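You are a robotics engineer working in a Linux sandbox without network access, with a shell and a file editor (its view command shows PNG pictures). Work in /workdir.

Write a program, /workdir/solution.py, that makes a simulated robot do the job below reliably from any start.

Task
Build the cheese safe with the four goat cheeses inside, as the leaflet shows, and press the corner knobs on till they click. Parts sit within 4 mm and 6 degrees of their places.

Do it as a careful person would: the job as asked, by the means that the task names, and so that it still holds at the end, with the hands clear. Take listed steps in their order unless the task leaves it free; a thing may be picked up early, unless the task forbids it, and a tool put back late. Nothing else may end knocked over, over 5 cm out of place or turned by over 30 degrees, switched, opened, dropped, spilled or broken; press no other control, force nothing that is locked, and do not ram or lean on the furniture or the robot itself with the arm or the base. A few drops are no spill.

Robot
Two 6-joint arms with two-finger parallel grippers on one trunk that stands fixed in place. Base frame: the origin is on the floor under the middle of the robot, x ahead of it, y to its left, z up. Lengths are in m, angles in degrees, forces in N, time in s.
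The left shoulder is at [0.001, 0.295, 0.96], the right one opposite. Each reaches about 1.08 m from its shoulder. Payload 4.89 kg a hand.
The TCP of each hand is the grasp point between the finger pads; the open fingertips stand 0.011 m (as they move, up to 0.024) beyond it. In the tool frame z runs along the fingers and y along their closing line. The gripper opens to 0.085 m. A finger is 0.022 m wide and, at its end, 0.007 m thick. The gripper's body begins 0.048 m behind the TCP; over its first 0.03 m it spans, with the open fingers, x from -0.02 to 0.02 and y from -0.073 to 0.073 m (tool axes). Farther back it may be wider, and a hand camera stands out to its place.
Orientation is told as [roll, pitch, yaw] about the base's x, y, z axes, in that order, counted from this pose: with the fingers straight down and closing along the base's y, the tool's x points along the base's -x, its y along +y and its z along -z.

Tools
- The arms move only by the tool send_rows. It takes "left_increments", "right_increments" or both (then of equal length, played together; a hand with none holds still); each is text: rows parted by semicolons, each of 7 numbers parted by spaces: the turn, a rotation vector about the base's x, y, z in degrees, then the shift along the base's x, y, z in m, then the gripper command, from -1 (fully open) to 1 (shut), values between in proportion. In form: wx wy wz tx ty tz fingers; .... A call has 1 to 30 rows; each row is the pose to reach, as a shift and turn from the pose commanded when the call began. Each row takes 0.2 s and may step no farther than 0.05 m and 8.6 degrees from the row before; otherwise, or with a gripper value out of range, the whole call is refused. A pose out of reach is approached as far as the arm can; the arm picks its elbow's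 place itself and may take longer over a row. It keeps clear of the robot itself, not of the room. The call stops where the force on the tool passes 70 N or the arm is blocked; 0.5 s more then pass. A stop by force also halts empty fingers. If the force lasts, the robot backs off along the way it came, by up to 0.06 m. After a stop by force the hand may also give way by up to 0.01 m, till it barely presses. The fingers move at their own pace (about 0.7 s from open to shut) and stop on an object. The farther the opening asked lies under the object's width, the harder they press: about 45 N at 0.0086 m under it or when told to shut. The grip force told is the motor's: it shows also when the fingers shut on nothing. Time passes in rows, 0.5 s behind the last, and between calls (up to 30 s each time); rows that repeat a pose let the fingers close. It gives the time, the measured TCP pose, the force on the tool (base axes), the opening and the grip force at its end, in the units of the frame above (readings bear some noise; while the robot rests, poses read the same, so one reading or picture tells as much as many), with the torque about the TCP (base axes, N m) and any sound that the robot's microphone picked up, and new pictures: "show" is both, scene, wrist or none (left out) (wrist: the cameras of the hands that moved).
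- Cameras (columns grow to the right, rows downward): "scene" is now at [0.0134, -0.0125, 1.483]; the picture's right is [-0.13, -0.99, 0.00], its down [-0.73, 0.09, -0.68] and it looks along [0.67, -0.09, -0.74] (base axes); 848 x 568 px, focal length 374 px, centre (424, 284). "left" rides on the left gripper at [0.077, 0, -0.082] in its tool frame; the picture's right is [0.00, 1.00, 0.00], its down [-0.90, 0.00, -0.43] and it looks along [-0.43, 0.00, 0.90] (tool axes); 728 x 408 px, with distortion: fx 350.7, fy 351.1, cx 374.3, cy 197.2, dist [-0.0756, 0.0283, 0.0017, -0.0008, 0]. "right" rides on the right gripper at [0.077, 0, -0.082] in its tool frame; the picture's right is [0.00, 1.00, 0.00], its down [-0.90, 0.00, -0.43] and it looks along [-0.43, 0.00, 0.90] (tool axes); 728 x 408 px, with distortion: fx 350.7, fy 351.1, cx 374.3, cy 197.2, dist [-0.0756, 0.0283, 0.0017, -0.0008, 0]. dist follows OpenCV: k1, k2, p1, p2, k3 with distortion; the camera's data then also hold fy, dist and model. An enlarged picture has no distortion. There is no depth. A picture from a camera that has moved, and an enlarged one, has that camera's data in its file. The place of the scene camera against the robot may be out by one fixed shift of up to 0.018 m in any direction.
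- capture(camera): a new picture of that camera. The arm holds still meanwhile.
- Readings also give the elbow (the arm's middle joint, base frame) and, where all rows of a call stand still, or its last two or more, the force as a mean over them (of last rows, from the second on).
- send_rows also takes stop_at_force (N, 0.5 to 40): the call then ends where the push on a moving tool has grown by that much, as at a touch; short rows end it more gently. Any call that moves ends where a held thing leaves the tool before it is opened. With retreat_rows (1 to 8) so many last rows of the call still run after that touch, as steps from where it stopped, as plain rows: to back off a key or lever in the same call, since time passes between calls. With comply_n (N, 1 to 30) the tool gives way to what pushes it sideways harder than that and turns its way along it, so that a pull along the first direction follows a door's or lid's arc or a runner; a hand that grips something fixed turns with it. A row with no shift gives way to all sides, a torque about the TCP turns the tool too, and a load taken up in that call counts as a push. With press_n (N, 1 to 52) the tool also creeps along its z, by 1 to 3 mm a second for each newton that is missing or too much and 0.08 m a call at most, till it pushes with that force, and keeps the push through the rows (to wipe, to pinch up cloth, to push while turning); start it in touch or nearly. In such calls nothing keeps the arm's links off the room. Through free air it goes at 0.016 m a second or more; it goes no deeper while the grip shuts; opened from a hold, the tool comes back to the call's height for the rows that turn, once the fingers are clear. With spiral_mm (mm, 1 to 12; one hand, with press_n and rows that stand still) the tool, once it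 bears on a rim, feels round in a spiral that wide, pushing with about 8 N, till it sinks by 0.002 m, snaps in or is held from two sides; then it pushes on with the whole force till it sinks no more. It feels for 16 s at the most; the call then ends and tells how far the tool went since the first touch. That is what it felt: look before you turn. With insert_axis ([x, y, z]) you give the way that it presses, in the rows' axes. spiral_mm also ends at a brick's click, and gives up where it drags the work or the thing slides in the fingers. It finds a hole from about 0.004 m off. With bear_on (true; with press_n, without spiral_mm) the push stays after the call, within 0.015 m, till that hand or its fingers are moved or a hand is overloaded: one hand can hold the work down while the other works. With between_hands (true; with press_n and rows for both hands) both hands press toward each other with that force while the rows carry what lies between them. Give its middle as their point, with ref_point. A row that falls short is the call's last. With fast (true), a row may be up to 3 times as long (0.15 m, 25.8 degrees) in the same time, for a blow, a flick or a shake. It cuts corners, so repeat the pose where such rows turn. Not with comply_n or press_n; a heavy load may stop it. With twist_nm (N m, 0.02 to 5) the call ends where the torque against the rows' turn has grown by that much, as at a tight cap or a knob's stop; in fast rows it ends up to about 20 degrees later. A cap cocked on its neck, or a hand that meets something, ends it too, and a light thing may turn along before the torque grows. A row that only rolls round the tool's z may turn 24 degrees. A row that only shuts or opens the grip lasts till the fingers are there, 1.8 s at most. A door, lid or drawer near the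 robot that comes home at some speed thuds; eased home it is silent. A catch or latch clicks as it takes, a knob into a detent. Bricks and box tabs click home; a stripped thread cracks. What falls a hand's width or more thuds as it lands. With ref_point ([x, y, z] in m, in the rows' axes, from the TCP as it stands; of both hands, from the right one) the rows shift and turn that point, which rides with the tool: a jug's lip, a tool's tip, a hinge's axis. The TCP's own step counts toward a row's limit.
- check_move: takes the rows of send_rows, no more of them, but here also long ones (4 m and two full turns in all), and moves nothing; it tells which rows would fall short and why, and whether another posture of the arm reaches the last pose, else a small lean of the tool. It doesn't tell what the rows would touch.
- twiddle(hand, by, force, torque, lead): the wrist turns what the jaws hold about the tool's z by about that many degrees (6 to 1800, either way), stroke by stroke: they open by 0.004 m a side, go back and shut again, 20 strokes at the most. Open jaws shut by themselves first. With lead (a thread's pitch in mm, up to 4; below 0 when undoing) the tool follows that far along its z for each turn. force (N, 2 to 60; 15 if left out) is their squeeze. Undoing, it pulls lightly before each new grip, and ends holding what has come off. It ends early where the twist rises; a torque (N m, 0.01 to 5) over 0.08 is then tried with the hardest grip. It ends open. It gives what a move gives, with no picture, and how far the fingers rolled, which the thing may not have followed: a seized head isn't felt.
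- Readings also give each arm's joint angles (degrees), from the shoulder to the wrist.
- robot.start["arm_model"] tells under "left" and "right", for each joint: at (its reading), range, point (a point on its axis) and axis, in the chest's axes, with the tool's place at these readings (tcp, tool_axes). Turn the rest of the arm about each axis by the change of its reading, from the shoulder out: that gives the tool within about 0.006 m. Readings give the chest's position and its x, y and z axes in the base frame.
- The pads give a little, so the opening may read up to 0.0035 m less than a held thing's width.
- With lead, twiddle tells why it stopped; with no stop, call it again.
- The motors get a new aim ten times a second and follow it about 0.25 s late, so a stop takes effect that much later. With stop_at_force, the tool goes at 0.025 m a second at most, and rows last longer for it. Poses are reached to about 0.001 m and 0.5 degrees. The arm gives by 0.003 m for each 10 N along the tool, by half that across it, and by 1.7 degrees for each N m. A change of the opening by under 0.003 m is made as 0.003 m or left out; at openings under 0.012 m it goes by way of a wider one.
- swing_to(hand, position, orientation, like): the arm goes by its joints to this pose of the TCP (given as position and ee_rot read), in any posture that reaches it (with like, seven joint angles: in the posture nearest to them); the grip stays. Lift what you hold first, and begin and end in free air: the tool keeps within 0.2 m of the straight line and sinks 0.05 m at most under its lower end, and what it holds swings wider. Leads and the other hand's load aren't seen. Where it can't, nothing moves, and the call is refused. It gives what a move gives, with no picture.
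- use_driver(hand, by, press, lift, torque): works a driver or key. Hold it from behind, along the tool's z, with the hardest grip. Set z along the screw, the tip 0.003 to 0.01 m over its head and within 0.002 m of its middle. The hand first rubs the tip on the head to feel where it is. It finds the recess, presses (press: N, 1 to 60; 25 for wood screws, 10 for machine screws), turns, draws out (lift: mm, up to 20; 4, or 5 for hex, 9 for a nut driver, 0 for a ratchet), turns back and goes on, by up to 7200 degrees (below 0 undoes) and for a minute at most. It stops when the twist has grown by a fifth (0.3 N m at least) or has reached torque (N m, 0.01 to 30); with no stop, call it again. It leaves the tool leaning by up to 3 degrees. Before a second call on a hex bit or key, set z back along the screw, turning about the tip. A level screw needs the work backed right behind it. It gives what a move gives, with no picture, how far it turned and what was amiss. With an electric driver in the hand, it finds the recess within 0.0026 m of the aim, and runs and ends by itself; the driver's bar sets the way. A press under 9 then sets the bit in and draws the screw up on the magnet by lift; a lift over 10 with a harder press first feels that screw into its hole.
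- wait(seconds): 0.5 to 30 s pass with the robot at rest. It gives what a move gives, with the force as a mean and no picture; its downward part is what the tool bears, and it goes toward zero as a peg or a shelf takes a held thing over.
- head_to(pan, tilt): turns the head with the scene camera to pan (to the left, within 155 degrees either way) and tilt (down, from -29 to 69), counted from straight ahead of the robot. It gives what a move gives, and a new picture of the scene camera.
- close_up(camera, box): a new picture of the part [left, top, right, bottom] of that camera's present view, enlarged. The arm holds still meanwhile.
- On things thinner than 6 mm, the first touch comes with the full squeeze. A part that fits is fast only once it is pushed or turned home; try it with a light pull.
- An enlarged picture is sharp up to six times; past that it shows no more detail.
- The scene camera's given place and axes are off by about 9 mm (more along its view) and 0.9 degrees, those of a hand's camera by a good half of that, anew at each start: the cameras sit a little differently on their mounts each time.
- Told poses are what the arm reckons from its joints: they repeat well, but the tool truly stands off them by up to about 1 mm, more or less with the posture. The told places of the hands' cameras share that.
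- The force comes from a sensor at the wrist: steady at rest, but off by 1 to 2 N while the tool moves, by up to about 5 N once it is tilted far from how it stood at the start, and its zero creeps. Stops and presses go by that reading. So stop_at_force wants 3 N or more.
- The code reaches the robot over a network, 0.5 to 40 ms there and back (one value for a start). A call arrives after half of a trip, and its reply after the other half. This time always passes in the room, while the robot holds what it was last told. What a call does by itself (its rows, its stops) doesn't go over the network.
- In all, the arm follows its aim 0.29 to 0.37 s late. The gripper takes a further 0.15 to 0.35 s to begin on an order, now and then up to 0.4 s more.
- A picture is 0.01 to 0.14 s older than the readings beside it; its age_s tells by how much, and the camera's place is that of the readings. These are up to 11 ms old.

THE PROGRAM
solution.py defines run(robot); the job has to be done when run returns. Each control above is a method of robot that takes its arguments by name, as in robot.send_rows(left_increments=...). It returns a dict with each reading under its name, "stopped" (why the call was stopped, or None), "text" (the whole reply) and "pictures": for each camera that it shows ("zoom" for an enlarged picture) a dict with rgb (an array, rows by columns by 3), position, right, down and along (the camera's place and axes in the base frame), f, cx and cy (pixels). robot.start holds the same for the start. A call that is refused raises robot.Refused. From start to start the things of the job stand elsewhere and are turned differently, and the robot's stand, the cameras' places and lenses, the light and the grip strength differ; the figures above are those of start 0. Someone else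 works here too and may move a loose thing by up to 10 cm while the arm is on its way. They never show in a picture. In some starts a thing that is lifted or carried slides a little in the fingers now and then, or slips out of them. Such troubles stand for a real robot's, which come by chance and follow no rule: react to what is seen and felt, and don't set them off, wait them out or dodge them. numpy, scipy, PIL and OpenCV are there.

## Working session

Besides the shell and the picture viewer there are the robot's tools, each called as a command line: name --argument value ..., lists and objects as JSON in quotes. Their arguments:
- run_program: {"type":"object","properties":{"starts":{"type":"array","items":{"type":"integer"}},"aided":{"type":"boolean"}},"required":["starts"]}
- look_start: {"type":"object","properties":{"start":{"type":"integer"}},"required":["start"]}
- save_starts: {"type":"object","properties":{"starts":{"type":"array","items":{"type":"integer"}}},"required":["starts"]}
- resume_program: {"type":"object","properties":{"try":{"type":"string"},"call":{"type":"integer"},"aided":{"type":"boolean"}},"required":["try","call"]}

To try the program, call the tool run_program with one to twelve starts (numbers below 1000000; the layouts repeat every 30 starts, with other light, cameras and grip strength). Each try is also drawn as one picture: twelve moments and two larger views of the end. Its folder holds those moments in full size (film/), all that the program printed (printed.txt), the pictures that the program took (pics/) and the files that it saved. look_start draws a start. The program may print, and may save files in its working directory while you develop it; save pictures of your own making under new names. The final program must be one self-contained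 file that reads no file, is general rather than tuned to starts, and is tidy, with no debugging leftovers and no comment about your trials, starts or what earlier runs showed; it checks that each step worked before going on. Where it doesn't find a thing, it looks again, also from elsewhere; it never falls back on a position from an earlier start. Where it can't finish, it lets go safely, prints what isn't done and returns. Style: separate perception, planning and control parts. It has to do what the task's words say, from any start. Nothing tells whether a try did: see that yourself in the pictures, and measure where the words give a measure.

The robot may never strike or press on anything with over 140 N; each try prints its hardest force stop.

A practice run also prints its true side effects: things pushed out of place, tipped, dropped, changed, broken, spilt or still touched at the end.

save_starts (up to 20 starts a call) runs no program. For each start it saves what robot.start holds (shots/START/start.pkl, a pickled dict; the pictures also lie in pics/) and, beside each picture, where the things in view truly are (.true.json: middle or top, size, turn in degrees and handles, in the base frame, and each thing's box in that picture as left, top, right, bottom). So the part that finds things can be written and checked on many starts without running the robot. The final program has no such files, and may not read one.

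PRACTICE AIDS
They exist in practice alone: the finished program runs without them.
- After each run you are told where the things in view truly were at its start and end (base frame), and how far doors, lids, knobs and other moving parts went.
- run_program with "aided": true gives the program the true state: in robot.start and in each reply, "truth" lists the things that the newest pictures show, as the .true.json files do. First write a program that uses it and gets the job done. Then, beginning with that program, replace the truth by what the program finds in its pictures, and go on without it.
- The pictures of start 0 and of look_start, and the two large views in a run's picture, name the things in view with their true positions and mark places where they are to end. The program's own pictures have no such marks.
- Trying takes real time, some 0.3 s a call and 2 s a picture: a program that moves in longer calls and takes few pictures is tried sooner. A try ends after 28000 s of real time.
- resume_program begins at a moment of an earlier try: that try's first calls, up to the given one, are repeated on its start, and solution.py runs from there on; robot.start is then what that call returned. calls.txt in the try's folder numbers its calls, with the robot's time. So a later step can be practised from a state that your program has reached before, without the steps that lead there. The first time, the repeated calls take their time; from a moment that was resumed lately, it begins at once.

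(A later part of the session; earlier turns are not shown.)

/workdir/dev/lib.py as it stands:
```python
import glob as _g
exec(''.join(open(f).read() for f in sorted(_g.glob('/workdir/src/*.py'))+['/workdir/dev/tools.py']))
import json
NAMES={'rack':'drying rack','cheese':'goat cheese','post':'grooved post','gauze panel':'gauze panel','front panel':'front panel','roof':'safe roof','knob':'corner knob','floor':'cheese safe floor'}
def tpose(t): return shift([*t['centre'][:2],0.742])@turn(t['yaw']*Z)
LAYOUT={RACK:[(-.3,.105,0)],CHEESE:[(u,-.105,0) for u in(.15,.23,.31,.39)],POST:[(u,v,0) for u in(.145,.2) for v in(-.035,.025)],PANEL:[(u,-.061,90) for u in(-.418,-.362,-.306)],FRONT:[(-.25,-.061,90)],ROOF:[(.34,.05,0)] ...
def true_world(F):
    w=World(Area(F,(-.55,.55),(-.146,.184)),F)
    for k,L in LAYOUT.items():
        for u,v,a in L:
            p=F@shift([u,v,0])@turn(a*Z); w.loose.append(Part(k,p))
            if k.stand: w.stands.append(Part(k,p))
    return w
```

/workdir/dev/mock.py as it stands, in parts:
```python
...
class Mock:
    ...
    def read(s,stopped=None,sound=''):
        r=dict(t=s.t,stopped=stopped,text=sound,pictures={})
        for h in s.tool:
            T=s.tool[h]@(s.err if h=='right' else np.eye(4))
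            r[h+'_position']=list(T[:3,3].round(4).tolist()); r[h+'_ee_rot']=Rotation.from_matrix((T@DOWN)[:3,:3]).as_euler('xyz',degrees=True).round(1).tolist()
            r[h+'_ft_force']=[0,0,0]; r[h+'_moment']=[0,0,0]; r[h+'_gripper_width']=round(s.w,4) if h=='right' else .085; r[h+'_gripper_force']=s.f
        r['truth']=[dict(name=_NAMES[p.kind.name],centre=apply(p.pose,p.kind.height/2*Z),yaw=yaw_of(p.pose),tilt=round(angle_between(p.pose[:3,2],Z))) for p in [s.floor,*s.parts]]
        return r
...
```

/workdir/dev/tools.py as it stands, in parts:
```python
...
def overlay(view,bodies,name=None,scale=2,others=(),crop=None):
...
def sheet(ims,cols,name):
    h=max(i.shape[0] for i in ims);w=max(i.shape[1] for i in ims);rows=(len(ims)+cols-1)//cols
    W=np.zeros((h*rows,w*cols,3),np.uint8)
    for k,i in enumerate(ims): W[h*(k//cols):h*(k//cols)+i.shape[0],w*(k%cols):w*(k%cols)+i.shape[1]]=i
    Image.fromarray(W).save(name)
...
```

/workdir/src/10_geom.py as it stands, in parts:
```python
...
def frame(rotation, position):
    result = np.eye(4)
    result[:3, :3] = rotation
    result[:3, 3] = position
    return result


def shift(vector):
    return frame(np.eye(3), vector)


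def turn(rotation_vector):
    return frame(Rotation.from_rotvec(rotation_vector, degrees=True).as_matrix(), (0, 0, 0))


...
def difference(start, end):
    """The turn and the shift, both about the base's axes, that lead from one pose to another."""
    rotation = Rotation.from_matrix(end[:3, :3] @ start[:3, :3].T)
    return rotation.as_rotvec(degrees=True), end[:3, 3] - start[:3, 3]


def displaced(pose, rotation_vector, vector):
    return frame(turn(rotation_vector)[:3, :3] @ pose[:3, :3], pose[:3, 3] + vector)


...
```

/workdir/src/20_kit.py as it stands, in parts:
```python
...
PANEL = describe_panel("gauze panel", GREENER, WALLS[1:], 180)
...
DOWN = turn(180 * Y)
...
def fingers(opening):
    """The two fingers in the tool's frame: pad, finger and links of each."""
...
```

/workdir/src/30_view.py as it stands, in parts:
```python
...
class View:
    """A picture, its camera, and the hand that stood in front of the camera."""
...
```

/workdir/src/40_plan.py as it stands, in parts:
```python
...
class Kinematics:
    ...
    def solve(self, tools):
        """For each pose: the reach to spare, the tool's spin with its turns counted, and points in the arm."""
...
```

```bash
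cd /workdir; cut -c1-260 runs/008_start203/log.txt | grep -v '^   #' ; cut -c1-260 runs/008_start203/log.txt | tail -n 32
```

```text
  board [0.0, 0.32]
mount (-0.2 4.5 -4.1 mm; 0.1 -0.4 0.2) q 0.89 floor [ 0.8088 -0.2788  0.7422] err(-2.0 0.9 0.1; yaw 90.2 tilt 0)
  board [0.03, 0.4]
  found front panel 0.5246 0.7767 2951.609
  found gauze panel 0.4896 0.9167 1188.0
  found gauze panel 0.5202 0.8797 873.0
  found gauze panel 0.4264 0.8953 1146.0
  found roof 0.4634 0.8421 3088.8473
  found rack 0.86 0.7352 7336.0822
  found cheese 0.8805 0.8835 309.0
  found cheese 0.8986 0.8714 420.0
  found cheese 0.8581 0.8523 264.0
  found cheese 0.9037 0.777 444.0
  found post 0.4971 0.7984 2247.0
  found post 0.3328 0.8319 1428.0
  found post 0.3748 0.8365 1872.0
  found post 0.3013 0.7951 1581.0
  found knob 0.8674 0.9255 282.0
  found knob 0.779 0.96 225.0
  found knob 0.8297 0.931 261.0
  found knob 0.8328 0.8765 243.0
found {'rack': 1, 'chees': 4, 'post': 4, 'gauze': 3, 'front': 1, 'roof': 1, 'knob': 4}
   front panel [-0.2496 -0.0626  0.0018] -90.0 err(1.9 -5.7 1.4; yaw -179.8 tilt 0)
   gauze panel [-0.4188 -0.06   -0.0004] 89.7 err(0.1 2.3 -0.7; yaw -0.1 tilt 0)
   gauze panel [-0.3057 -0.0726 -0.0001] 90.0 err(-12.1 1.0 -0.4; yaw 0.2 tilt 0)
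   gauze panel [-0.3622 -0.06   -0.0002] 89.8 err(0.3 0.9 -0.5; yaw 0.0 tilt 0)
   roof [ 0.3407  0.0491 -0.0007] -0.1 err(-0.5 -1.9 -0.5; yaw 0.1 tilt 0)
   rack [-0.2994  0.1039  0.0013] -0.1 err(-0.2 -3.2 1.9; yaw 0.1 tilt 0)
   cheese [ 0.1513 -0.1056 -0.0003] -0.0 err(0.1 -1.8 -0.2; yaw 0.2 tilt 0)
   cheese [ 0.2318 -0.1056 -0.0006] -0.0 err(0.7 -2.2 -0.5; yaw 0.2 tilt 0)
   cheese [ 0.3906 -0.1064 -0.0006] -0.0 err(-0.3 -2.5 -0.4; yaw 0.2 tilt 0)
   cheese [ 0.3107 -0.1059  0.    ] -0.0 err(-1.0 -2.2 0.2; yaw 0.2 tilt 0)
   post [0.1456 0.025  0.0004] -89.7 err(1.3 -0.5 1.1; yaw -89.5 tilt 0)
   post [0.2009 0.0254 0.0003] -0.2 err(-0.3 -0.7 0.9; yaw -0.0 tilt 0)
   post [ 0.1455 -0.0349  0.0009] -1.1 err(-1.0 -1.2 1.6; yaw -0.9 tilt 0)
   post [ 0.2007 -0.0346  0.001 ] -1.0 err(-0.2 -1.4 1.7; yaw -0.8 tilt 0)
   knob [-0.14   -0.1079  0.0008] -0.0 err(54.6 -1.8 1.4; yaw 0.2 tilt 0)
   knob [-0.1951 -0.0482  0.001 ] -0.0 err(-0.6 58.0 1.6; yaw 0.2 tilt 0)
   knob [-0.1399 -0.0479  0.001 ] -0.0 err(54.6 58.2 1.7; yaw 0.2 tilt 0)
   knob [-0.195  -0.1081  0.0015] -0.0 err(-0.5 -2.0 2.1; yaw 0.2 tilt 0)
== call 12 t 17 cpu 19 built 0
  job rack 0 0 90 0 0.0623
 loose rack q 0.86/4709 (-0.2 2.4 -0.2 mm; 0.0 0.0 0.0) err(-0.4 -0.8 1.8; yaw 0.2 tilt 0)
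 held rack safe q 0.97/1067 err(-0.7 -1.5 1.0; yaw 0.2 tilt 0) held q 0.87/5165 vs grip (-1.1 -0.2 0.1 mm; -0.1 0.2 -0.1) vs seat (-1.1 -1.0 11.3 mm; 0.1 0.2 -0.0) err(-0.2 -1.0 1.3; yaw 0.2 tilt 0)
  miss 0.0015
 held rack safe q 1.00/871 err(-0.7 -1.7 0.7; yaw 0.1 tilt 0) held q 0.87/5185 vs grip (-0.3 0.2 -0.5 mm; -0.0 0.0 0.0) vs seat (0.3 -0.8 11.7 mm; -0.3 -0.2 0.0) err(-0.4 -0.7 1.4; yaw 0.2 tilt 1)
  miss 0.0009
 held rack safe q 0.96/1151 err(-0.5 -1.7 0.8; yaw 0.2 tilt 0) held q 0.87/5181 vs grip (0.1 -0.2 0.1 mm; -0.0 -0.0 0.0) vs seat (-0.3 -0.3 12.4 mm; 0.1 0.1 0.0) err(-0.0 -1.1 1.2; yaw 0.2 tilt 0)
  miss 0.0005
  gap rack -0.0005
 placed rack q 0.87/4858 (-0.2 -0.2 0.4 mm; -0.0 0.0 -0.0) err(-0.5 -1.7 1.2; yaw 0.2 tilt 0)
== call 34 t 56 cpu 20 built 1
  job cheese 3 0 135 0 8.7385
 loose cheese q 0.87/330 (-2.0 1.7 0.5 mm; 0.0 0.0 0.0) err(-1.3 -0.5 0.0; yaw 0.2 tilt 0)
 held cheese safe q 0.96/1052 err(-0.9 -1.3 1.5; yaw 0.1 tilt 0) held q 0.98/321 vs grip (-0.8 -0.6 0.6 mm; -0.0 0.0 0.0) vs seat (-0.7 -0.7 11.5 mm; 0.2 0.2 0.2) err(-0.8 -0.1 0.4; yaw 0.3 tilt 0)
  miss 0.0011
 held cheese safe q 0.97/1037 err(-0.9 -1.6 1.1; yaw 0.1 tilt 0) held q 0.98/333 vs grip (0.0 -0.2 -0.0 mm; -0.1 -0.1 0.0) vs seat (0.2 -0.3 12.7 mm; -0.2 -0.3 0.2) err(-1.3 0.0 0.2; yaw 0.3 tilt 1)
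  miss 0.0004
  gap cheese -0.0016
 placed cheese q 0.95/300 (-0.2 0.4 0.5 mm; -0.0 -0.0 0.0) err(-1.4 -1.2 0.7; yaw 0.1 tilt 0)
== call 51 t 83 cpu 26 built 2
  job cheese 1 0 135 0 6.518
 loose cheese q 0.85/330 (-2.1 1.6 0.6 mm; 0.0 0.0 -0.0) err(-2.1 -0.2 0.4; yaw 0.2 tilt 0)
 held cheese safe q 0.98/1260 err(-0.8 -1.5 0.8; yaw 0.1 tilt 0) held q 0.95/396 vs grip (-0.3 -1.2 0.4 mm; 0.0 0.0 0.0) vs seat (-0.2 -1.2 11.5 mm; 0.0 0.0 0.1) err(-1.1 -1.0 0.8; yaw 0.2 tilt 0)
  miss 0.0012
 held cheese safe q 0.98/1065 err(-0.9 -1.4 0.5; yaw 0.1 tilt 0) held q 0.97/402 vs grip (-0.2 0.1 -0.2 mm; -0.0 -0.0 -0.0) vs seat (0.1 0.1 12.0 mm; -0.0 -0.0 0.1) err(-0.9 -0.9 1.0; yaw 0.2 tilt 0)
  miss 0.0002
  gap cheese -0.001
 placed cheese q 0.88/336 (0.1 -0.4 0.8 mm; 0.0 0.0 -0.0) err(-1.1 -1.1 0.7; yaw 0.1 tilt 0)
== call 68 t 104 cpu 28 built 3
  job cheese 2 0 45 5 16.76
 loose cheese q 0.99/327 (-0.1 0.4 0.1 mm; 0.0 0.0 -0.0) err(-1.1 -1.8 0.3; yaw 0.2 tilt 0)
 held cheese safe q 0.97/1024 err(-0.3 -1.5 1.2; yaw 0.2 tilt 0) held q 0.94/318 vs grip (0.3 0.7 0.3 mm; -0.0 0.0 -0.0) vs seat (-0.3 1.2 11.2 mm; -0.1 -0.1 -0.2) err(-0.2 -1.1 0.9; yaw -0.0 tilt 0)
  miss 0.0014
 held cheese safe q 0.97/1016 err(-0.5 -1.4 1.1; yaw 0.2 tilt 0) held q 0.93/315 vs grip (-0.3 0.3 -0.0 mm; -0.0 0.0 0.0) vs seat (-0.3 -0.3 12.0 mm; -0.1 -0.0 0.2) err(-0.4 -0.9 0.5; yaw 0.4 tilt 0)
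  miss 0.0004
  gap cheese -0.0012
 placed cheese q 0.96/270 (-0.4 -0.4 0.4 mm; 0.0 0.0 0.0) err(-0.2 -0.8 0.7; yaw 0.2 tilt 0)
== call 85 t 129 cpu 33 built 4
  job cheese 0 0 45 20 28.4902
 loose cheese q 0.94/315 (0.1 2.4 0.8 mm; 0.0 0.0 -0.0) err(-0.2 -0.1 0.3; yaw 0.2 tilt 0)
 held cheese safe q 0.94/1986 err(-0.5 -1.4 0.6; yaw 0.1 tilt 0) held q 0.88/336 vs grip (-0.5 -0.1 0.1 mm; -0.3 0.2 -0.0) vs seat (-1.1 0.9 11.4 mm; -0.2 0.3 0.1) err(0.0 -0.4 0.3; yaw 0.2 tilt 0)
  miss 0.0015
 held cheese safe q 0.95/1954 err(-0.0 -1.4 0.1; yaw 0.1 tilt 0) held q 0.92/342 vs grip (-0.2 0.1 0.0 mm; -0.3 0.2 -0.0) vs seat (-0.0 -0.3 12.1 mm; -0.5 0.5 0.1) err(-0.5 -0.8 0.6; yaw 0.2 tilt 0)
  miss 0.0003
  gap cheese -0.0007
 placed cheese q 0.99/231 (-1.0 -0.1 0.3 mm; -0.0 0.0 0.0) err(-0.4 -0.5 0.7; yaw 0.1 tilt 0)
== call 102 t 154 cpu 36 built 5
  job post 3 0 90 5 7.3612
 loose post q 0.95/417 (-0.8 0.5 0.1 mm; 0.0 0.0 -0.4) err(0.6 0.0 1.2; yaw -89.8 tilt 0)
 held post safe q 0.80/1181 err(-0.2 -2.0 0.5; yaw 0.2 tilt 0) held q 0.90/534 vs grip (0.6 -0.3 0.2 mm; -0.7 -0.1 0.1) vs seat (-0.5 -0.0 31.1 mm; -0.4 -0.0 0.3) err(0.9 1.0 1.2; yaw -90.5 tilt 0)
  miss 0.0014
 held post safe q 0.75/1017 err(-0.1 -1.5 0.3; yaw 0.3 tilt 0) held q 0.85/534 vs grip (-0.0 -0.3 -0.3 mm; -0.2 -0.0 0.1) vs seat (0.0 0.3 30.8 mm; -0.1 -0.2 0.3) err(0.8 0.8 0.6; yaw -90.4 tilt 1)
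  miss 0.0008
  gap post 0.0005
 placed post q 0.90/384 (0.0 0.7 0.1 mm; -0.1 0.2 -0.2) err(1.0 0.2 0.7; yaw -89.7 tilt 0)
== call 123 t 178 cpu 37 built 6
  job post 0 0 0 5 5.3483
 loose post q 0.92/402 (0.0 -0.1 0.0 mm; 0.0 0.0 0.4) err(-0.2 -1.5 1.7; yaw -0.3 tilt 0)
 held post safe q 0.81/1944 err(-0.5 -1.3 0.5; yaw 0.1 tilt 0) held q 0.89/536 vs grip (0.2 0.2 -0.1 mm; 0.2 0.6 -0.1) vs seat (0.3 0.4 31.0 mm; 0.2 0.8 0.2) err(0.3 -0.6 1.1; yaw -0.7 tilt 0)
  miss 0.0024
 held post safe q 0.79/1937 err(-0.9 -1.3 0.5; yaw 0.2 tilt 0) held q 0.93/533 vs grip (-0.3 0.1 -0.3 mm; 0.1 0.3 -0.0) vs seat (0.3 0.3 30.5 mm; 0.1 0.3 0.1) err(0.8 -0.7 0.5; yaw -0.8 tilt 0)
  miss 0.0012
 held post safe q 0.78/1749 err(-0.5 -1.2 0.5; yaw 0.1 tilt 0) held q 0.91/532 vs grip (0.1 0.1 -0.4 mm; 0.0 0.0 -0.0) vs seat (-0.6 -0.4 30.9 mm; -0.2 0.1 0.1) err(1.4 -0.7 0.1; yaw -0.7 tilt 1)
  miss 0.0007
  gap post -0.0003
 placed post q 0.89/375 (0.8 0.0 0.0 mm; -0.0 0.1 -0.8) err(-1.1 -0.7 0.7; yaw 0.1 tilt 0)
== call 146 t 205 cpu 39 built 7
  job post 1 0 0 15 41.5153
 loose post q 0.87/477 (0.6 0.5 0.2 mm; 0.0 0.0 -1.4) err(0.4 -0.2 1.2; yaw -1.4 tilt 0)
 held post safe q 0.76/3003 err(-1.3 -1.5 0.5; yaw 0.1 tilt 0) held q 0.89/628 vs grip (-0.9 1.2 0.6 mm; 0.1 0.9 0.0) vs seat (0.2 1.6 31.1 mm; 0.3 0.7 -0.3) err(-0.1 0.8 1.2; yaw -1.1 tilt 0)
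  miss 0.0023
 held post safe q 0.89/2943 err(-0.9 -1.7 0.3; yaw 0.2 tilt 0) held q 0.93/714 vs grip (-0.3 0.3 -0.5 mm; 0.1 0.3 0.1) vs seat (0.1 0.6 31.1 mm; 0.2 0.2 0.2) err(-0.3 0.3 1.0; yaw -0.6 tilt 1)
  miss 0.0008
 held post safe q 0.84/2810 err(-0.9 -1.6 0.6; yaw 0.2 tilt 0) held q 0.93/701 vs grip (-0.2 0.0 0.0 mm; 0.0 0.2 0.1) vs seat (0.6 -0.4 31.3 mm; 0.2 -0.2 0.3) err(-0.3 1.0 0.7; yaw -0.5 tilt 1)
  miss 0.0008
  gap post 0.0001
 placed post q 0.92/429 (0.7 -0.1 0.0 mm; 0.1 0.1 0.1) err(-1.5 0.7 0.7; yaw 0.2 tilt 0)
== call 169 t 233 cpu 40 built 8
  job post 2 0 90 -5 58.703
 loose post q 0.80/360 (0.3 0.6 -0.0 mm; 0.0 0.0 0.5) err(-0.7 -0.5 1.6; yaw -0.4 tilt 0)
 held post safe q 0.84/2407 err(-0.2 -2.5 0.3; yaw 0.1 tilt 0) held q 0.91/483 vs grip (1.3 0.6 -0.0 mm; -0.6 -0.2 0.2) vs seat (2.3 -0.4 30.5 mm; -0.7 -0.2 0.3) err(0.3 1.8 1.3; yaw -0.6 tilt 0)
  miss 0.0024
 held post safe q 0.85/2546 err(-0.2 -2.2 0.2; yaw 0.1 tilt 0) held q 0.92/462 vs grip (0.1 -0.2 -0.5 mm; -0.1 -0.1 0.1) vs seat (-0.4 -0.1 29.3 mm; -0.3 0.1 0.4) err(0.1 2.1 -0.1; yaw -0.5 tilt 1)
  miss 0.0006
  gap post 0.0193
 held post safe q 0.79/2535 err(-0.4 -1.8 0.7; yaw 0.3 tilt 0) held q 0.95/558 vs grip (0.2 0.3 -0.6 mm; -0.1 0.0 0.1) vs seat (0.3 0.6 28.9 mm; 0.1 -0.4 -0.3) err(0.7 2.0 0.4; yaw -0.1 tilt 1)
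  miss 0.0008
  gap post -0.001
 placed post q 0.93/345 (-0.2 0.8 0.4 mm; -0.1 -0.1 0.4) err(0.6 1.4 0.7; yaw -0.7 tilt 0)
== call 198 t 266 cpu 41 built 9
  job gauze panel 2 180 180 0 0.0151
 loose gauze panel q 0.87/714 (-0.6 0.2 0.1 mm; 0.0 0.0 -0.1) err(-12.7 1.2 -0.3; yaw 0.1 tilt 0)
 held gauze panel safe q 0.89/2174 err(-0.0 -1.3 1.0; yaw 0.1 tilt 0) held q 0.82/774 vs grip (-0.3 1.0 0.6 mm; -0.0 0.0 0.2) vs seat (-0.8 1.6 149.8 mm; 0.1 0.3 0.6) err(-13.8 0.2 0.3; yaw -0.3 tilt 0)
  miss 0.0026
 held gauze panel safe q 0.88/2165 err(0.3 -1.0 0.8; yaw -0.1 tilt 0) held q 0.83/761 vs grip (0.1 0.1 0.3 mm; 0.0 -0.1 -0.0) vs seat (-0.1 0.7 150.3 mm; -0.2 -0.1 0.2) err(-13.5 1.3 0.6; yaw 0.2 tilt 0)
  miss 0.0014
 held gauze panel safe q 0.90/2037 err(-0.2 -1.2 1.0; yaw 0.0 tilt 0) held q 0.82/761 vs grip (0.1 0.2 0.3 mm; -0.0 -0.0 -0.0) vs seat (0.9 -0.6 151.0 mm; -0.1 -0.1 0.1) err(-13.5 1.2 1.5; yaw 0.1 tilt 0)
  miss 0.001
 held gauze panel safe q 0.89/2174 err(0.1 -1.0 0.8; yaw -0.1 tilt 0) held q 0.83/755 vs grip (0.5 0.1 0.0 mm; 0.0 -0.2 -0.2) vs seat (0.6 0.5 149.5 mm; -0.2 -0.2 0.1) err(-13.2 1.2 0.9; yaw 0.1 tilt 0)
  miss 0.001
end: calls 222 t 293.3 cpu 44
 loose gauze panel q 0.87/714 (-0.6 0.2 0.1 mm; 0.0 0.0 -0.1) err(-12.7 1.2 -0.3; yaw 0.1 tilt 0)
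   #201 272.1 send_rows n2 {'stop_at_force': 4} [0.5408, -0.1147, 0.8657] [-0.2, 0.0, -135.0] F [0.4, 0.4, 1.1] M [-0.09, 0.07, 0.0] w 0.0261 0.0  
   #202 273.6 send_rows n1  [0.5409, -0.1148, 0.8657] [-0.1, 0.0, -135.0] F [0.3, 0.6, 0.8] M [-0.16, 0.01, -0.01] w 0.0069 40.9  
   #203 274.8 send_rows n3  [0.5407, -0.115, 0.8912] [-0.2, 0.0, -135.0] F [-0.2, 0.7, -0.3] M [-0.12, 0.0, 0.0] w 0.0069 41.0  
   #204 278.5 send_rows n14  [0.7569, -0.2258, 1.0458] [-0.2, -0.1, -134.5] F [-0.4, 0.8, 0.4] M [-0.13, -0.05, 0.01] w 0.0069 41.2  
   #205 capture
 held gauze panel safe q 0.89/2174 err(-0.0 -1.3 1.0; yaw 0.1 tilt 0) held q 0.82/774 vs grip (-0.3 1.0 0.6 mm; -0.0 0.0 0.2) vs seat (-0.8 1.6 149.8 mm; 0.1 0.3 0.6) err(-13.8 0.2 0.3; yaw -0.3 tilt 0)
  miss 0.0026
   #206 280.0 send_rows n1  [0.7578, -0.2259, 1.0458] [0.1, 0.2, -135.0] F [-0.6, 0.5, 0.2] M [-0.09, -0.08, 0.01] w 0.0069 40.7  
   #207 capture
 held gauze panel safe q 0.88/2165 err(0.3 -1.0 0.8; yaw -0.1 tilt 0) held q 0.83/761 vs grip (0.1 0.1 0.3 mm; 0.0 -0.1 -0.0) vs seat (-0.1 0.7 150.3 mm; -0.2 -0.1 0.2) err(-13.5 1.3 0.6; yaw 0.2 tilt 0)
  miss 0.0014
   #208 281.5 send_rows n1  [0.759, -0.226, 1.0449] [0.1, 0.2, -135.5] F [-0.2, 0.5, 0.5] M [-0.09, -0.02, 0.02] w 0.0069 41.0  
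   #209 282.3 send_rows n1  [0.759, -0.2263, 1.0456] [-0.2, -0.1, -135.0] F [-0.1, -0.1, 0.6] M [0.0, -0.01, -0.01] w 0.0069 41.2  
   #210 283.1 send_rows n1  [0.7585, -0.2264, 1.0453] [0.0, 0.1, -135.5] F [0.7, 0.1, 0.2] M [-0.03, 0.1, 0.0] w 0.0069 41.0  
   #211 283.9 send_rows n1  [0.7589, -0.2261, 1.0464] [0.1, 0.2, -135.0] F [0.3, 0.2, 0.7] M [-0.04, 0.06, 0.0] w 0.0069 40.9  
   #212 capture
 held gauze panel safe q 0.90/2037 err(-0.2 -1.2 1.0; yaw 0.0 tilt 0) held q 0.82/761 vs grip (0.1 0.2 0.3 mm; -0.0 -0.0 -0.0) vs seat (0.9 -0.6 151.0 mm; -0.1 -0.1 0.1) err(-13.5 1.2 1.5; yaw 0.1 tilt 0)
  miss 0.001
   #213 285.4 send_rows n1  [0.7592, -0.2263, 1.0454] [-0.3, -0.1, -135.0] F [-0.2, 0.3, 1.0] M [-0.07, -0.02, -0.01] w 0.0069 41.5  
   #214 286.2 send_rows n1  [0.7576, -0.2262, 1.0447] [0.1, 0.2, -135.5] F [0.3, 0.4, 0.4] M [-0.07, 0.04, 0.0] w 0.0069 41.2  
   #215 287.1 send_rows n1  [0.7591, -0.2262, 1.0463] [-0.3, -0.1, -134.9] F [-0.1, 0.8, 0.7] M [-0.14, 0.0, -0.01] w 0.0069 40.5  
   #216 287.9 send_rows n1  [0.7579, -0.2262, 1.0447] [0.1, 0.2, -134.9] F [-0.1, 0.6, 0.3] M [-0.12, 0.0, -0.02] w 0.0069 41.3  
   #217 capture
 held gauze panel safe q 0.89/2174 err(0.1 -1.0 0.8; yaw -0.1 tilt 0) held q 0.83/755 vs grip (0.5 0.1 0.0 mm; 0.0 -0.2 -0.2) vs seat (0.6 0.5 149.5 mm; -0.2 -0.2 0.1) err(-13.2 1.2 0.9; yaw 0.1 tilt 0)
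  miss 0.001
   #218 289.4 send_rows n1  [0.7592, -0.2263, 1.0451] [-0.2, 0.0, -135.4] F [0.0, 0.5, 0.9] M [-0.09, 0.02, -0.01] w 0.0069 41.1  
   #219 290.2 send_rows n1  [0.7581, -0.227, 1.0452] [-0.1, 0.0, -134.8] F [0.7, 0.7, 0.5] M [-0.11, 0.11, -0.02] w 0.0069 41.1  
   #220 291.0 send_rows n1  [0.7591, -0.2261, 1.0449] [-0.1, 0.0, -134.8] F [-0.2, 0.6, 1.0] M [-0.1, -0.02, -0.01] w 0.0069 40.8  
   #221 291.8 send_rows n1  [0.7583, -0.2264, 1.0457] [-0.1, 0.0, -135.3] F [0.1, 0.1, 0.5] M [-0.03, 0.04, 0.01] w 0.0069 41.4  
   #222 293.3 send_rows n1 {'stop_at_force': 5} [0.7589, -0.2265, 1.0337] [-0.1, -0.1, -135.3] F [-0.4, 1.0, 0.2] M [-0.16, -0.06, -0.02] w 0.0069 40.3 stopped in row 1 (right hand): the force on the tool changed by as much as was asked; the  
end: calls 222 t 293.3 cpu 44
```

```bash
cd /workdir; cat >> dev/tools.py <<'E'
def records(run):
    f=open(f'/workdir/runs/{run}/rec.pkl','rb'); out=[]; cps={}
    while True:
        try: e=pickle.load(f)
        except EOFError: break
        if e[0]=='checkpoint': cps[e[1]]=e[2]
        else: out.append(e)
    return out,cps
def told(r,h='right'): return frame(Rotation.from_euler('xyz',r[h+'_ee_rot'],degrees=True).as_matrix(),r[h+'_position'])@DOWN
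def recview(R,n,mount=np.eye(4),cam='right'):
    p=dict(R[n][2]['pictures'][cam]); p['rgb']=cv2.imdecode(p['rgb'],1)
    r=[e[2] for e in R[:n+1] if 'right_position' in e[2]][-1]
    v=View(p,mount,[(fingers(round(r['right_gripper_width'],3)),told(r))] if cam!='scene' else ()); v.tool=told(r); v.truth=R[n][2].get('truth'); return v
E
cat > dev/a1.py <<'E'
exec(open('dev/lib.py').read())
def fk(m,q):
    T=np.eye(4)
    for a0,a,p,ax in zip(m['at'],q,m['point'],m['axis']):
        T=T@shift(p)@turn(np.array(ax)*(a-a0))@shift(-np.array(p))
    return shift([0,0,0.96])@T@frame(np.array(m['tool_axes']).T,m['tcp'])
def jac(m,q):
    T=fk(m,q); return np.array([np.concatenate(difference(T,fk(m,q+0.01*np.eye(7)[i])))/0.01 for i in(0,1,3,4,5,6)]).T
if __name__=='__main__':
  for run,a,b in(('008_start201',13,31),('008_start202',13,40),('008_start203',199,222)):
    R,_=records(run); m=R[0][2]['arm_model']['right']; cmd=told(R[0][2]); print(run)
    for n,(name,kw,r) in enumerate(R):
        if 'right_increments' not in kw: continue
        row=np.array(kw['right_increments'].split(';')[-1].split(),float); cmd=displaced(cmd,row[:3],row[3:6])
        q=np.array(r['right_joint angles']); J=jac(m,q); e=np.concatenate(difference(cmd,told(r)))
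        if a<=n<=b: print(n,'dq cmd',np.round(np.linalg.solve(J,row[:6]),2),' err q',np.round(np.linalg.solve(J,e),2),'err',np.round(e[:3],2),np.round(e[3:]*1000,1))
        if r['stopped']: cmd=told(r)
E
python dev/a1.py; grep -B1 -A2 'w 0.049\|w 0.05 ' runs/008_start203/log.txt | grep '#' | cut -c1-200 | head -40
```

```text
008_start201
13 dq cmd [  3.9   23.51 -23.23  -0.07  -0.11   4.18]  err q [ 0.1   0.16 -0.31 -0.29  0.23 -0.28] err [-0.26  0.02  0.39] [ 0.3  0.6 -0.1]
15 dq cmd [-0.03  3.75  2.27  6.3  -0.09  0.22]  err q [-0.05 -0.04 -0.03 -0.11 -0.12 -0.09] err [0.09 0.09 0.04] [ 0.  -0.1  0.5]
16 dq cmd [ 0.  0.  0. -0. -0.  0.]  err q [-0.06 -0.07  0.06  0.04 -0.15 -0.1 ] err [0.16 0.02 0.04] [ 0.1 -0.1  0.5]
17 dq cmd [ 0.   -0.83 -0.48 -1.31  0.    0.  ]  err q [-0.06  0.01 -0.01 -0.04 -0.12 -0.1 ] err [0.09 0.09 0.04] [ 0.1 -0.2 -0.1]
18 dq cmd [-22.73   6.99 -17.65 -10.46   0.03 -23.09]  err q [-0.06 -0.06  0.13  0.13 -0.09  0.17] err [ 0.09 -0.05 -0.22] [-0.2 -0.4 -0. ]
20 dq cmd [ 0.06  0.26 -0.53 -0.59 -0.01  0.18]  err q [-0.07  0.05 -0.13 -0.11 -0.24  0.02] err [ 0.24  0.05 -0.1 ] [0.5 0.1 0.1]
21 dq cmd [ 0.01 -0.12  0.26  0.24  0.15  0.14]  err q [-0.05  0.07 -0.2  -0.35 -0.04 -0.08] err [0.03 0.22 0.03] [ 0.  -0.5  0.1]
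22 dq cmd [-0.02 -0.02  0.08  0.24 -0.2   0.11]  err q [-0.03 -0.05  0.1   0.15 -0.03 -0.19] err [ 0.03 -0.1   0.16] [ 0.1 -0.2  0.1]
23 dq cmd [-0.02  0.12 -0.3  -0.5  -0.01  0.1 ]  err q [-0.05  0.03 -0.06 -0.02 -0.18  0.17] err [ 0.18 -0.01 -0.22] [0.4 0.1 0.1]
25 dq cmd [ 0.   -0.01  0.05  0.03  0.1  -0.39]  err q [-0.14  0.02 -0.02  0.01 -0.28 -0.03] err [ 0.28 -0.01 -0.11] [ 0.5 -0.6 -0. ]
26 dq cmd [ 0.09  0.01 -0.04 -0.03  0.09  0.19]  err q [ 0.05  0.07 -0.17 -0.24  0.18  0.06] err [-0.19  0.14 -0.01] [-0.  -0.1 -0. ]
27 dq cmd [-0.19 -0.06  0.15  0.25 -0.46 -0.09]  err q [ 0.03  0.05 -0.27 -0.36  0.09 -0.06] err [-0.09  0.13  0.1 ] [0.3 0.1 0.8]
28 dq cmd [0.02 0.02 0.11 0.12 0.1  0.12]  err q [ 0.05  0.14 -0.32 -0.3  -0.01 -0.15] err [0.   0.13 0.2 ] [0.6 0.7 0.1]
30 dq cmd [-0.02  0.49  0.43  0.88  0.03  0.06]  err q [ 0.02  0.16 -0.34 -0.34  0.03 -0.27] err [-0.04  0.16  0.28] [ 0.7  0.1 -0. ]
31 dq cmd [ 0.03  0.44  0.36  0.84 -0.04  0.12]  err q [-0.02 -0.12 -0.41 -0.59  0.08  0.01] err [-0.08  0.06 -0.03] [ 0.8 -0.6  3.7]
008_start202
13 dq cmd [  3.73  24.85 -25.08  -0.38  -0.18   3.1 ]  err q [-0.07  0.1  -0.27 -0.42 -0.09  0.02] err [-0.02  0.26 -0.08] [ 0.3 -0.4  0.2]
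15 dq cmd [ 0.14  3.58  2.31  6.31  0.27 -0.12]  err q [-0.05 -0.   -0.01 -0.07 -0.16 -0.21] err [0.12 0.12 0.16] [-0.1 -0.  -0. ]
16 dq cmd [ 0.  0.  0. -0. -0.  0.]  err q [-0.06 -0.   -0.02 -0.08 -0.16 -0.22] err [0.12 0.12 0.16] [ 0.  -0.1  0.1]
17 dq cmd [ 0.   -0.8  -0.48 -1.27  0.    0.  ]  err q [-0.07 -0.01  0.04 -0.03 -0.16 -0.23] err [0.12 0.12 0.16] [-0.1 -0.3 -0.2]
18 dq cmd [-21.59   9.15 -21.88 -12.77  -0.04 -21.4 ]  err q [ 0.04  0.08 -0.29 -0.39 -0.06  0.09] err [ 0.05  0.19 -0.05] [0.  0.8 0.5]
20 dq cmd [-0.03  0.15 -0.1   0.09  0.14 -0.45]  err q [-0.04  0.09 -0.23 -0.37 -0.2  -0.07] err [0.19 0.24 0.03] [-0.1  0.3 -0.1]
21 dq cmd [ 0.09 -0.01 -0.06 -0.03  0.14  0.17]  err q [ 0.1  -0.01  0.03  0.08  0.17 -0.01] err [-0.16 -0.07  0.11] [-0.1  0.7  0.1]
22 dq cmd [-0.14  0.11 -0.25 -0.45 -0.36 -0.06]  err q [ 0.04  0.08 -0.16 -0.2  -0.12 -0.16] err [0.12 0.12 0.19] [ 0.   1.  -0.1]
23 dq cmd [ 0.07 -0.09  0.19  0.28  0.29  0.15]  err q [ 0.09 -0.07  0.1   0.15  0.17 -0.18] err [-0.17 -0.12  0.27] [-0.2  0.5  0.4]
25 dq cmd [-0.07  0.16 -0.29 -0.39 -0.31  0.03]  err q [ 0.03  0.05 -0.05 -0.04 -0.1   0.16] err [ 0.09  0.04 -0.12] [-0.   0.9 -0.3]
26 dq cmd [ 0.06 -0.12  0.15  0.19  0.26 -0.34]  err q [ 0.08  0.16 -0.38 -0.49  0.14  0.1 ] err [-0.14  0.27 -0.02] [ 0.   0.5 -0. ]
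27 dq cmd [-0.05 -0.11  0.33  0.45 -0.23  0.06]  err q [ 0.07 -0.03  0.04  0.08 -0.05 -0.02] err [ 0.05 -0.06  0.09] [-0.1  1.2  0.2]
28 dq cmd [ 0.01  0.19 -0.42 -0.56  0.18  0.11]  err q [ 0.1   0.05 -0.18 -0.31  0.18 -0.09] err [-0.19  0.17  0.19] [-0.4  0.5  0.3]
30 dq cmd [-0.03 -0.12  0.27  0.38 -0.19  0.08]  err q [-0.02 -0.13  0.28  0.24 -0.11 -0.32] err [ 0.11 -0.09  0.3 ] [-0.6  0.2 -0.1]
31 dq cmd [ 0.12  0.18 -0.47 -0.55  0.29  0.22]  err q [ 0.09  0.02 -0.05 -0.1   0.02  0.09] err [-0.02  0.08  0.  ] [-0.4  1.1 -0.1]
32 dq cmd [-0.11 -0.15  0.33  0.35 -0.13 -0.4 ]  err q [ 0.08  0.12 -0.23 -0.28  0.08 -0.13] err [-0.08  0.17  0.21] [-0.   0.7 -0.3]
33 dq cmd [ 0.01 -0.1   0.18  0.17 -0.06  0.21]  err q [ 0.08  0.19 -0.42 -0.5   0.13  0.17] err [-0.14  0.27 -0.09] [ 0.2  0.6 -0. ]
35 dq cmd [-0.02 -0.01  0.16  0.24 -0.13 -0.23]  err q [ 0.03 -0.07  0.14  0.21 -0.08 -0.07] err [ 0.09 -0.13  0.1 ] [-0.1  0.7  0.1]
36 dq cmd [ 0.05  0.26 -0.57 -0.71  0.21  0.24]  err q [ 0.14  0.05 -0.13 -0.18  0.19 -0.15] err [-0.19  0.1   0.29] [-0.4  1.1  0. ]
37 dq cmd [-0.11 -0.12  0.27  0.39 -0.27  0.08]  err q [ 0.03 -0.09  0.19  0.25 -0.03  0.05] err [ 0.03 -0.15 -0.03] [-0.1  0.5  0.2]
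38 dq cmd [ 0.12  0.15 -0.32 -0.44  0.22 -0.2 ]  err q [-0.01  0.04 -0.12 -0.1  -0.26 -0.17] err [0.26 0.01 0.16] [0.4 1.  0.3]
39 dq cmd [0.03 0.41 0.75 1.32 0.23 0.22]  err q [ 0.03 -0.12  0.28  0.41 -0.05  0.08] err [ 0.05 -0.24 -0.05] [-0.1  0.6  0.1]
40 dq cmd [-0.03  0.59 -0.06  0.28 -0.21 -0.25]  err q [ 0.05 -0.35  0.11  0.05  0.08  0.12] err [-0.08 -0.29 -0.06] [-0.   0.3  3.8]
008_start203
199 dq cmd [ 29.52 -21.69  37.12  11.15   1.66  29.47]  err q [-0.03 -0.06  0.19  0.22 -0.04  0.2 ] err [ 0.07 -0.07 -0.23] [-0.4 -0.2 -0.4]
201 dq cmd [ 0.01  4.76  2.75  7.42  0.04 -0.1 ]  err q [-0.08  0.04  0.01  0.05 -0.22  0.26] err [ 0.21  0.07 -0.34] [ 0.2  0.2 -0.4]
202 dq cmd [ 0.  0. -0. -0. -0.  0.]  err q [-0.06  0.04  0.03  0.11 -0.13  0.28] err [ 0.14  0.   -0.34] [ 0.3  0.1 -0.4]
203 dq cmd [ 0.   -2.06 -1.56 -3.63  0.    0.  ]  err q [-0.11 -0.03  0.02 -0.01 -0.22  0.23] err [ 0.21  0.07 -0.34] [ 0.1 -0.1  0.1]
204 dq cmd [-10.28  25.11 -62.01 -36.8    0.19 -10.54]  err q [-0.12  0.15 -0.33 -0.44 -0.3  -0.02] err [ 0.28  0.28 -0.1 ] [ 0.2 -0.2  0.2]
206 dq cmd [-0.08 -0.05  0.13  0.41 -0.08  0.55]  err q [-0.04  0.07 -0.15 -0.24 -0.19 -0.08] err [0.18 0.17 0.04] [-0.1  0.3  0. ]
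208 dq cmd [-0.05  0.26 -0.42 -0.35 -0.06  0.18]  err q [-0.01 -0.01  0.12  0.14 -0.13  0.22] err [ 0.13 -0.02 -0.23] [-0.   0.4 -0.6]
209 dq cmd [-0.03  0.08 -0.27 -0.38 -0.06 -0.3 ]  err q [-0.01  0.14 -0.19 -0.25 -0.11 -0.01] err [0.09 0.2  0.  ] [ 0.1  0.3 -0.5]
210 dq cmd [ 0.   -0.15  0.31  0.39 -0.02  0.24]  err q [-0.01  0.05 -0.   -0.1  -0.06  0.25] err [ 0.05  0.15 -0.27] [-0.3  0.1 -0.8]
211 dq cmd [-0.    0.09 -0.19 -0.15 -0.05 -0.27]  err q [ 0.01 -0.07  0.11  0.08 -0.    0.05] err [ 0.   -0.05 -0.03] [-0.3  0.2  0.1]
213 dq cmd [-0.01  0.06 -0.   -0.14 -0.02  0.13]  err q [-0.04  0.2  -0.39 -0.43 -0.1  -0.14] err [0.08 0.25 0.1 ] [0.5 0.  0.1]
214 dq cmd [ 0.05 -0.27  0.49  0.51  0.1   0.18]  err q [-0.03 -0.03  0.13  0.06 -0.08  0.24] err [ 0.08  0.05 -0.26] [-0.4 -0.1 -0.6]
215 dq cmd [-0.01  0.24 -0.53 -0.49 -0.02 -0.37]  err q [-0.07  0.22 -0.47 -0.58 -0.17 -0.04] err [ 0.15  0.34 -0.03] [ 0.3 -0.1  0.3]
216 dq cmd [ 0.04 -0.25  0.59  0.63  0.1   0.28]  err q [-0.07  0.02 -0.01 -0.11 -0.16 -0.27] err [0.15 0.14 0.2 ] [-0.2 -0.2 -0.4]
218 dq cmd [-0.03  0.27 -0.58 -0.59 -0.    0.08]  err q [-0.08  0.13 -0.17 -0.23 -0.26  0.1 ] err [ 0.24  0.21 -0.18] [ 0.3  0.1 -0.6]
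219 dq cmd [ 0.02 -0.11  0.16  0.12  0.1  -0.37]  err q [-0.12  0.02  0.01 -0.16 -0.27 -0.16] err [0.26 0.21 0.03] [-0.4 -0.4 -0.6]
220 dq cmd [ 0.04  0.11 -0.18 -0.07  0.02  0.26]  err q [-0.1   0.1  -0.06 -0.15 -0.29 -0.35] err [0.28 0.21 0.25] [ 0.   0.  -0.9]
221 dq cmd [-0.02 -0.07  0.07 -0.01  0.02  0.19]  err q [-0.09  0.03 -0.02 -0.17 -0.31 -0.06] err [ 0.3   0.2  -0.04] [-0.4  0.1 -0.5]
222 dq cmd [-0.01  0.59  3.56  4.14  0.02 -0.29]  err q [-0.08 -0.22 -2.37 -2.84 -0.27  0.25] err [ 0.25  0.27 -0.32] [-0.2  0.1 18. ]
   #54 90.6 send_rows n2 {'stop_at_force': 4} [0.8403, -0.4574, 0.7676] [-0.2, -0.1, 90.2] F [0.1, 0.6, 0.6] M [-0.11, 0.01, -0.02] w 0.0624 0.0  
   #55 91.8 send_rows n1  [0.8403, -0.4574, 0.7677] [-0.2, -0.1, 90.2] F [-0.2, 0.6, 0.5] M [-0.1, -0.08, -0.02] w 0.0495 3.9  
   #56 92.8 send_rows n2  [0.8405, -0.4574, 0.7795] [-0.2, -0.1, 90.2] F [0.4, 0.9, -0.5] M [-0.15, 0.07, 0.0] w 0.0495 4.2  
   #57 96.1 send_rows n11  [0.8096, -0.325, 0.8207] [0.1, -0.1, 90.2] F [0.2, 0.5, -0.4] M [-0.1, 0.02, -0.01] w 0.0495 3.6  
   #58 capture
   #59 97.0 send_rows n1  [0.8108, -0.3255, 0.8213] [0.1, -0.1, 90.2] F [0.0, 0.3, -0.9] M [-0.08, 0.01, -0.03] w 0.0495 4.3  
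   #60 97.8 send_rows n1  [0.811, -0.3234, 0.8213] [0.1, -0.1, 89.7] F [0.0, 0.8, -0.6] M [-0.12, -0.01, 0.0] w 0.0495 3.2  
   #61 98.6 send_rows n1  [0.8097, -0.3243, 0.8213] [0.1, -0.2, 90.2] F [0.0, 0.7, -0.8] M [-0.12, 0.0, -0.01] w 0.0495 3.8  
   #62 99.5 send_rows n1  [0.8108, -0.3243, 0.8211] [0.1, -0.1, 90.2] F [-0.2, 0.7, -0.6] M [-0.13, -0.03, -0.02] w 0.0495 3.9  
   #63 capture
   #64 100.5 send_rows n1 {'stop_at_force': 5} [0.8105, -0.3242, 0.8122] [0.1, -0.1, 90.2] F [-0.2, 0.5, -0.6] M [-0.1, -0.04, -0.01] w 0.0495 4.0  
   #65 101.6 send_rows n1 {'stop_at_force': 3} [0.8108, -0.3242, 0.8081] [0.1, -0.1, 90.2] F [-0.4, 0.9, 0.4] M [-0.13, -0.04, 0.0] w 0.0502 3.8 stopped in row 1 (right hand): the force on the tool ch
   #88 137.9 send_rows n2 {'stop_at_force': 4} [1.0079, -0.6283, 0.7697] [0.1, -19.9, 0.2] F [-0.1, 1.0, -1.4] M [-0.16, -0.07, -0.05] w 0.0624 0.1  
   #89 139.1 send_rows n1  [1.0078, -0.6284, 0.7699] [0.2, -19.9, 0.2] F [-0.2, 0.4, -0.6] M [-0.1, -0.1, -0.03] w 0.0495 4.1  
   #90 140.1 send_rows n2  [1.0078, -0.6282, 0.7814] [0.1, -19.9, 0.2] F [0.0, 0.4, -2.5] M [-0.07, -0.08, -0.03] w 0.0495 3.4  
   #91 145.6 send_rows n19  [0.7581, -0.2776, 0.8228] [0.0, -20.0, 0.2] F [-0.7, 1.0, -1.9] M [-0.15, -0.16, -0.04] w 0.0495 4.2  
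   #92 capture
   #93 146.5 send_rows n1  [0.7586, -0.2801, 0.8236] [-0.1, -20.5, 0.3] F [-0.4, 1.4, -1.8] M [-0.19, -0.1, -0.07] w 0.0495 4.6  
   #94 147.3 send_rows n1  [0.7577, -0.2786, 0.8236] [-0.1, -20.5, -0.2] F [-0.3, 1.1, -1.9] M [-0.16, -0.12, -0.07] w 0.0495 4.2  
   #95 148.1 send_rows n1  [0.7577, -0.2785, 0.8234] [-0.1, -20.5, 0.3] F [-0.3, 0.8, -2.3] M [-0.11, -0.12, -0.04] w 0.0495 3.8  
   #96 148.9 send_rows n1  [0.7585, -0.2797, 0.8231] [0.0, -20.0, 0.2] F [0.1, 0.9, -1.9] M [-0.11, -0.04, -0.04] w 0.0495 4.1  
   #97 capture
   #98 150.0 send_rows n1 {'stop_at_force': 5} [0.7586, -0.2789, 0.8146] [-0.2, -20.9, -0.1] F [-0.2, 0.8, -2.0] M [-0.12, -0.1, -0.03] w 0.0495 4.0  
   #99 151.1 send_rows n1 {'stop_at_force': 3} [0.7589, -0.2792, 0.8102] [-0.1, -20.9, -0.1] F [-0.2, 0.9, -1.6] M [-0.11, -0.09, -0.02] w 0.0495 3.5 stopped in row 1 (right hand): the force on the to
   #100 152.3 send_rows n1  [0.7589, -0.2792, 0.8102] [-0.1, -20.9, -0.1] F [-0.5, 1.0, -1.9] M [-0.13, -0.13, -0.03] w 0.0624 0.0  
```

```bash
cd /workdir; cat > dev/a2.py <<'E'
exec(open('dev/lib.py').read())
R,cps=records('008_start203'); st=cps[198]; M=st['mount']
ims=[]
P=[p for k,p in st['loose'] if k=='gauze panel']
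for n in (4,8,10,12): ims.append(recview(R,n,M).rgb.astype(np.uint8))
v=recview(R,200,M); ims.append(overlay(v,[(PANEL.shape,p) for p in P],scale=1))
ims.append(recview(R,205,M).rgb.astype(np.uint8))
sheet(ims,2,'view/m.png')
E
python dev/a2.py
```

```text
(no output)
```

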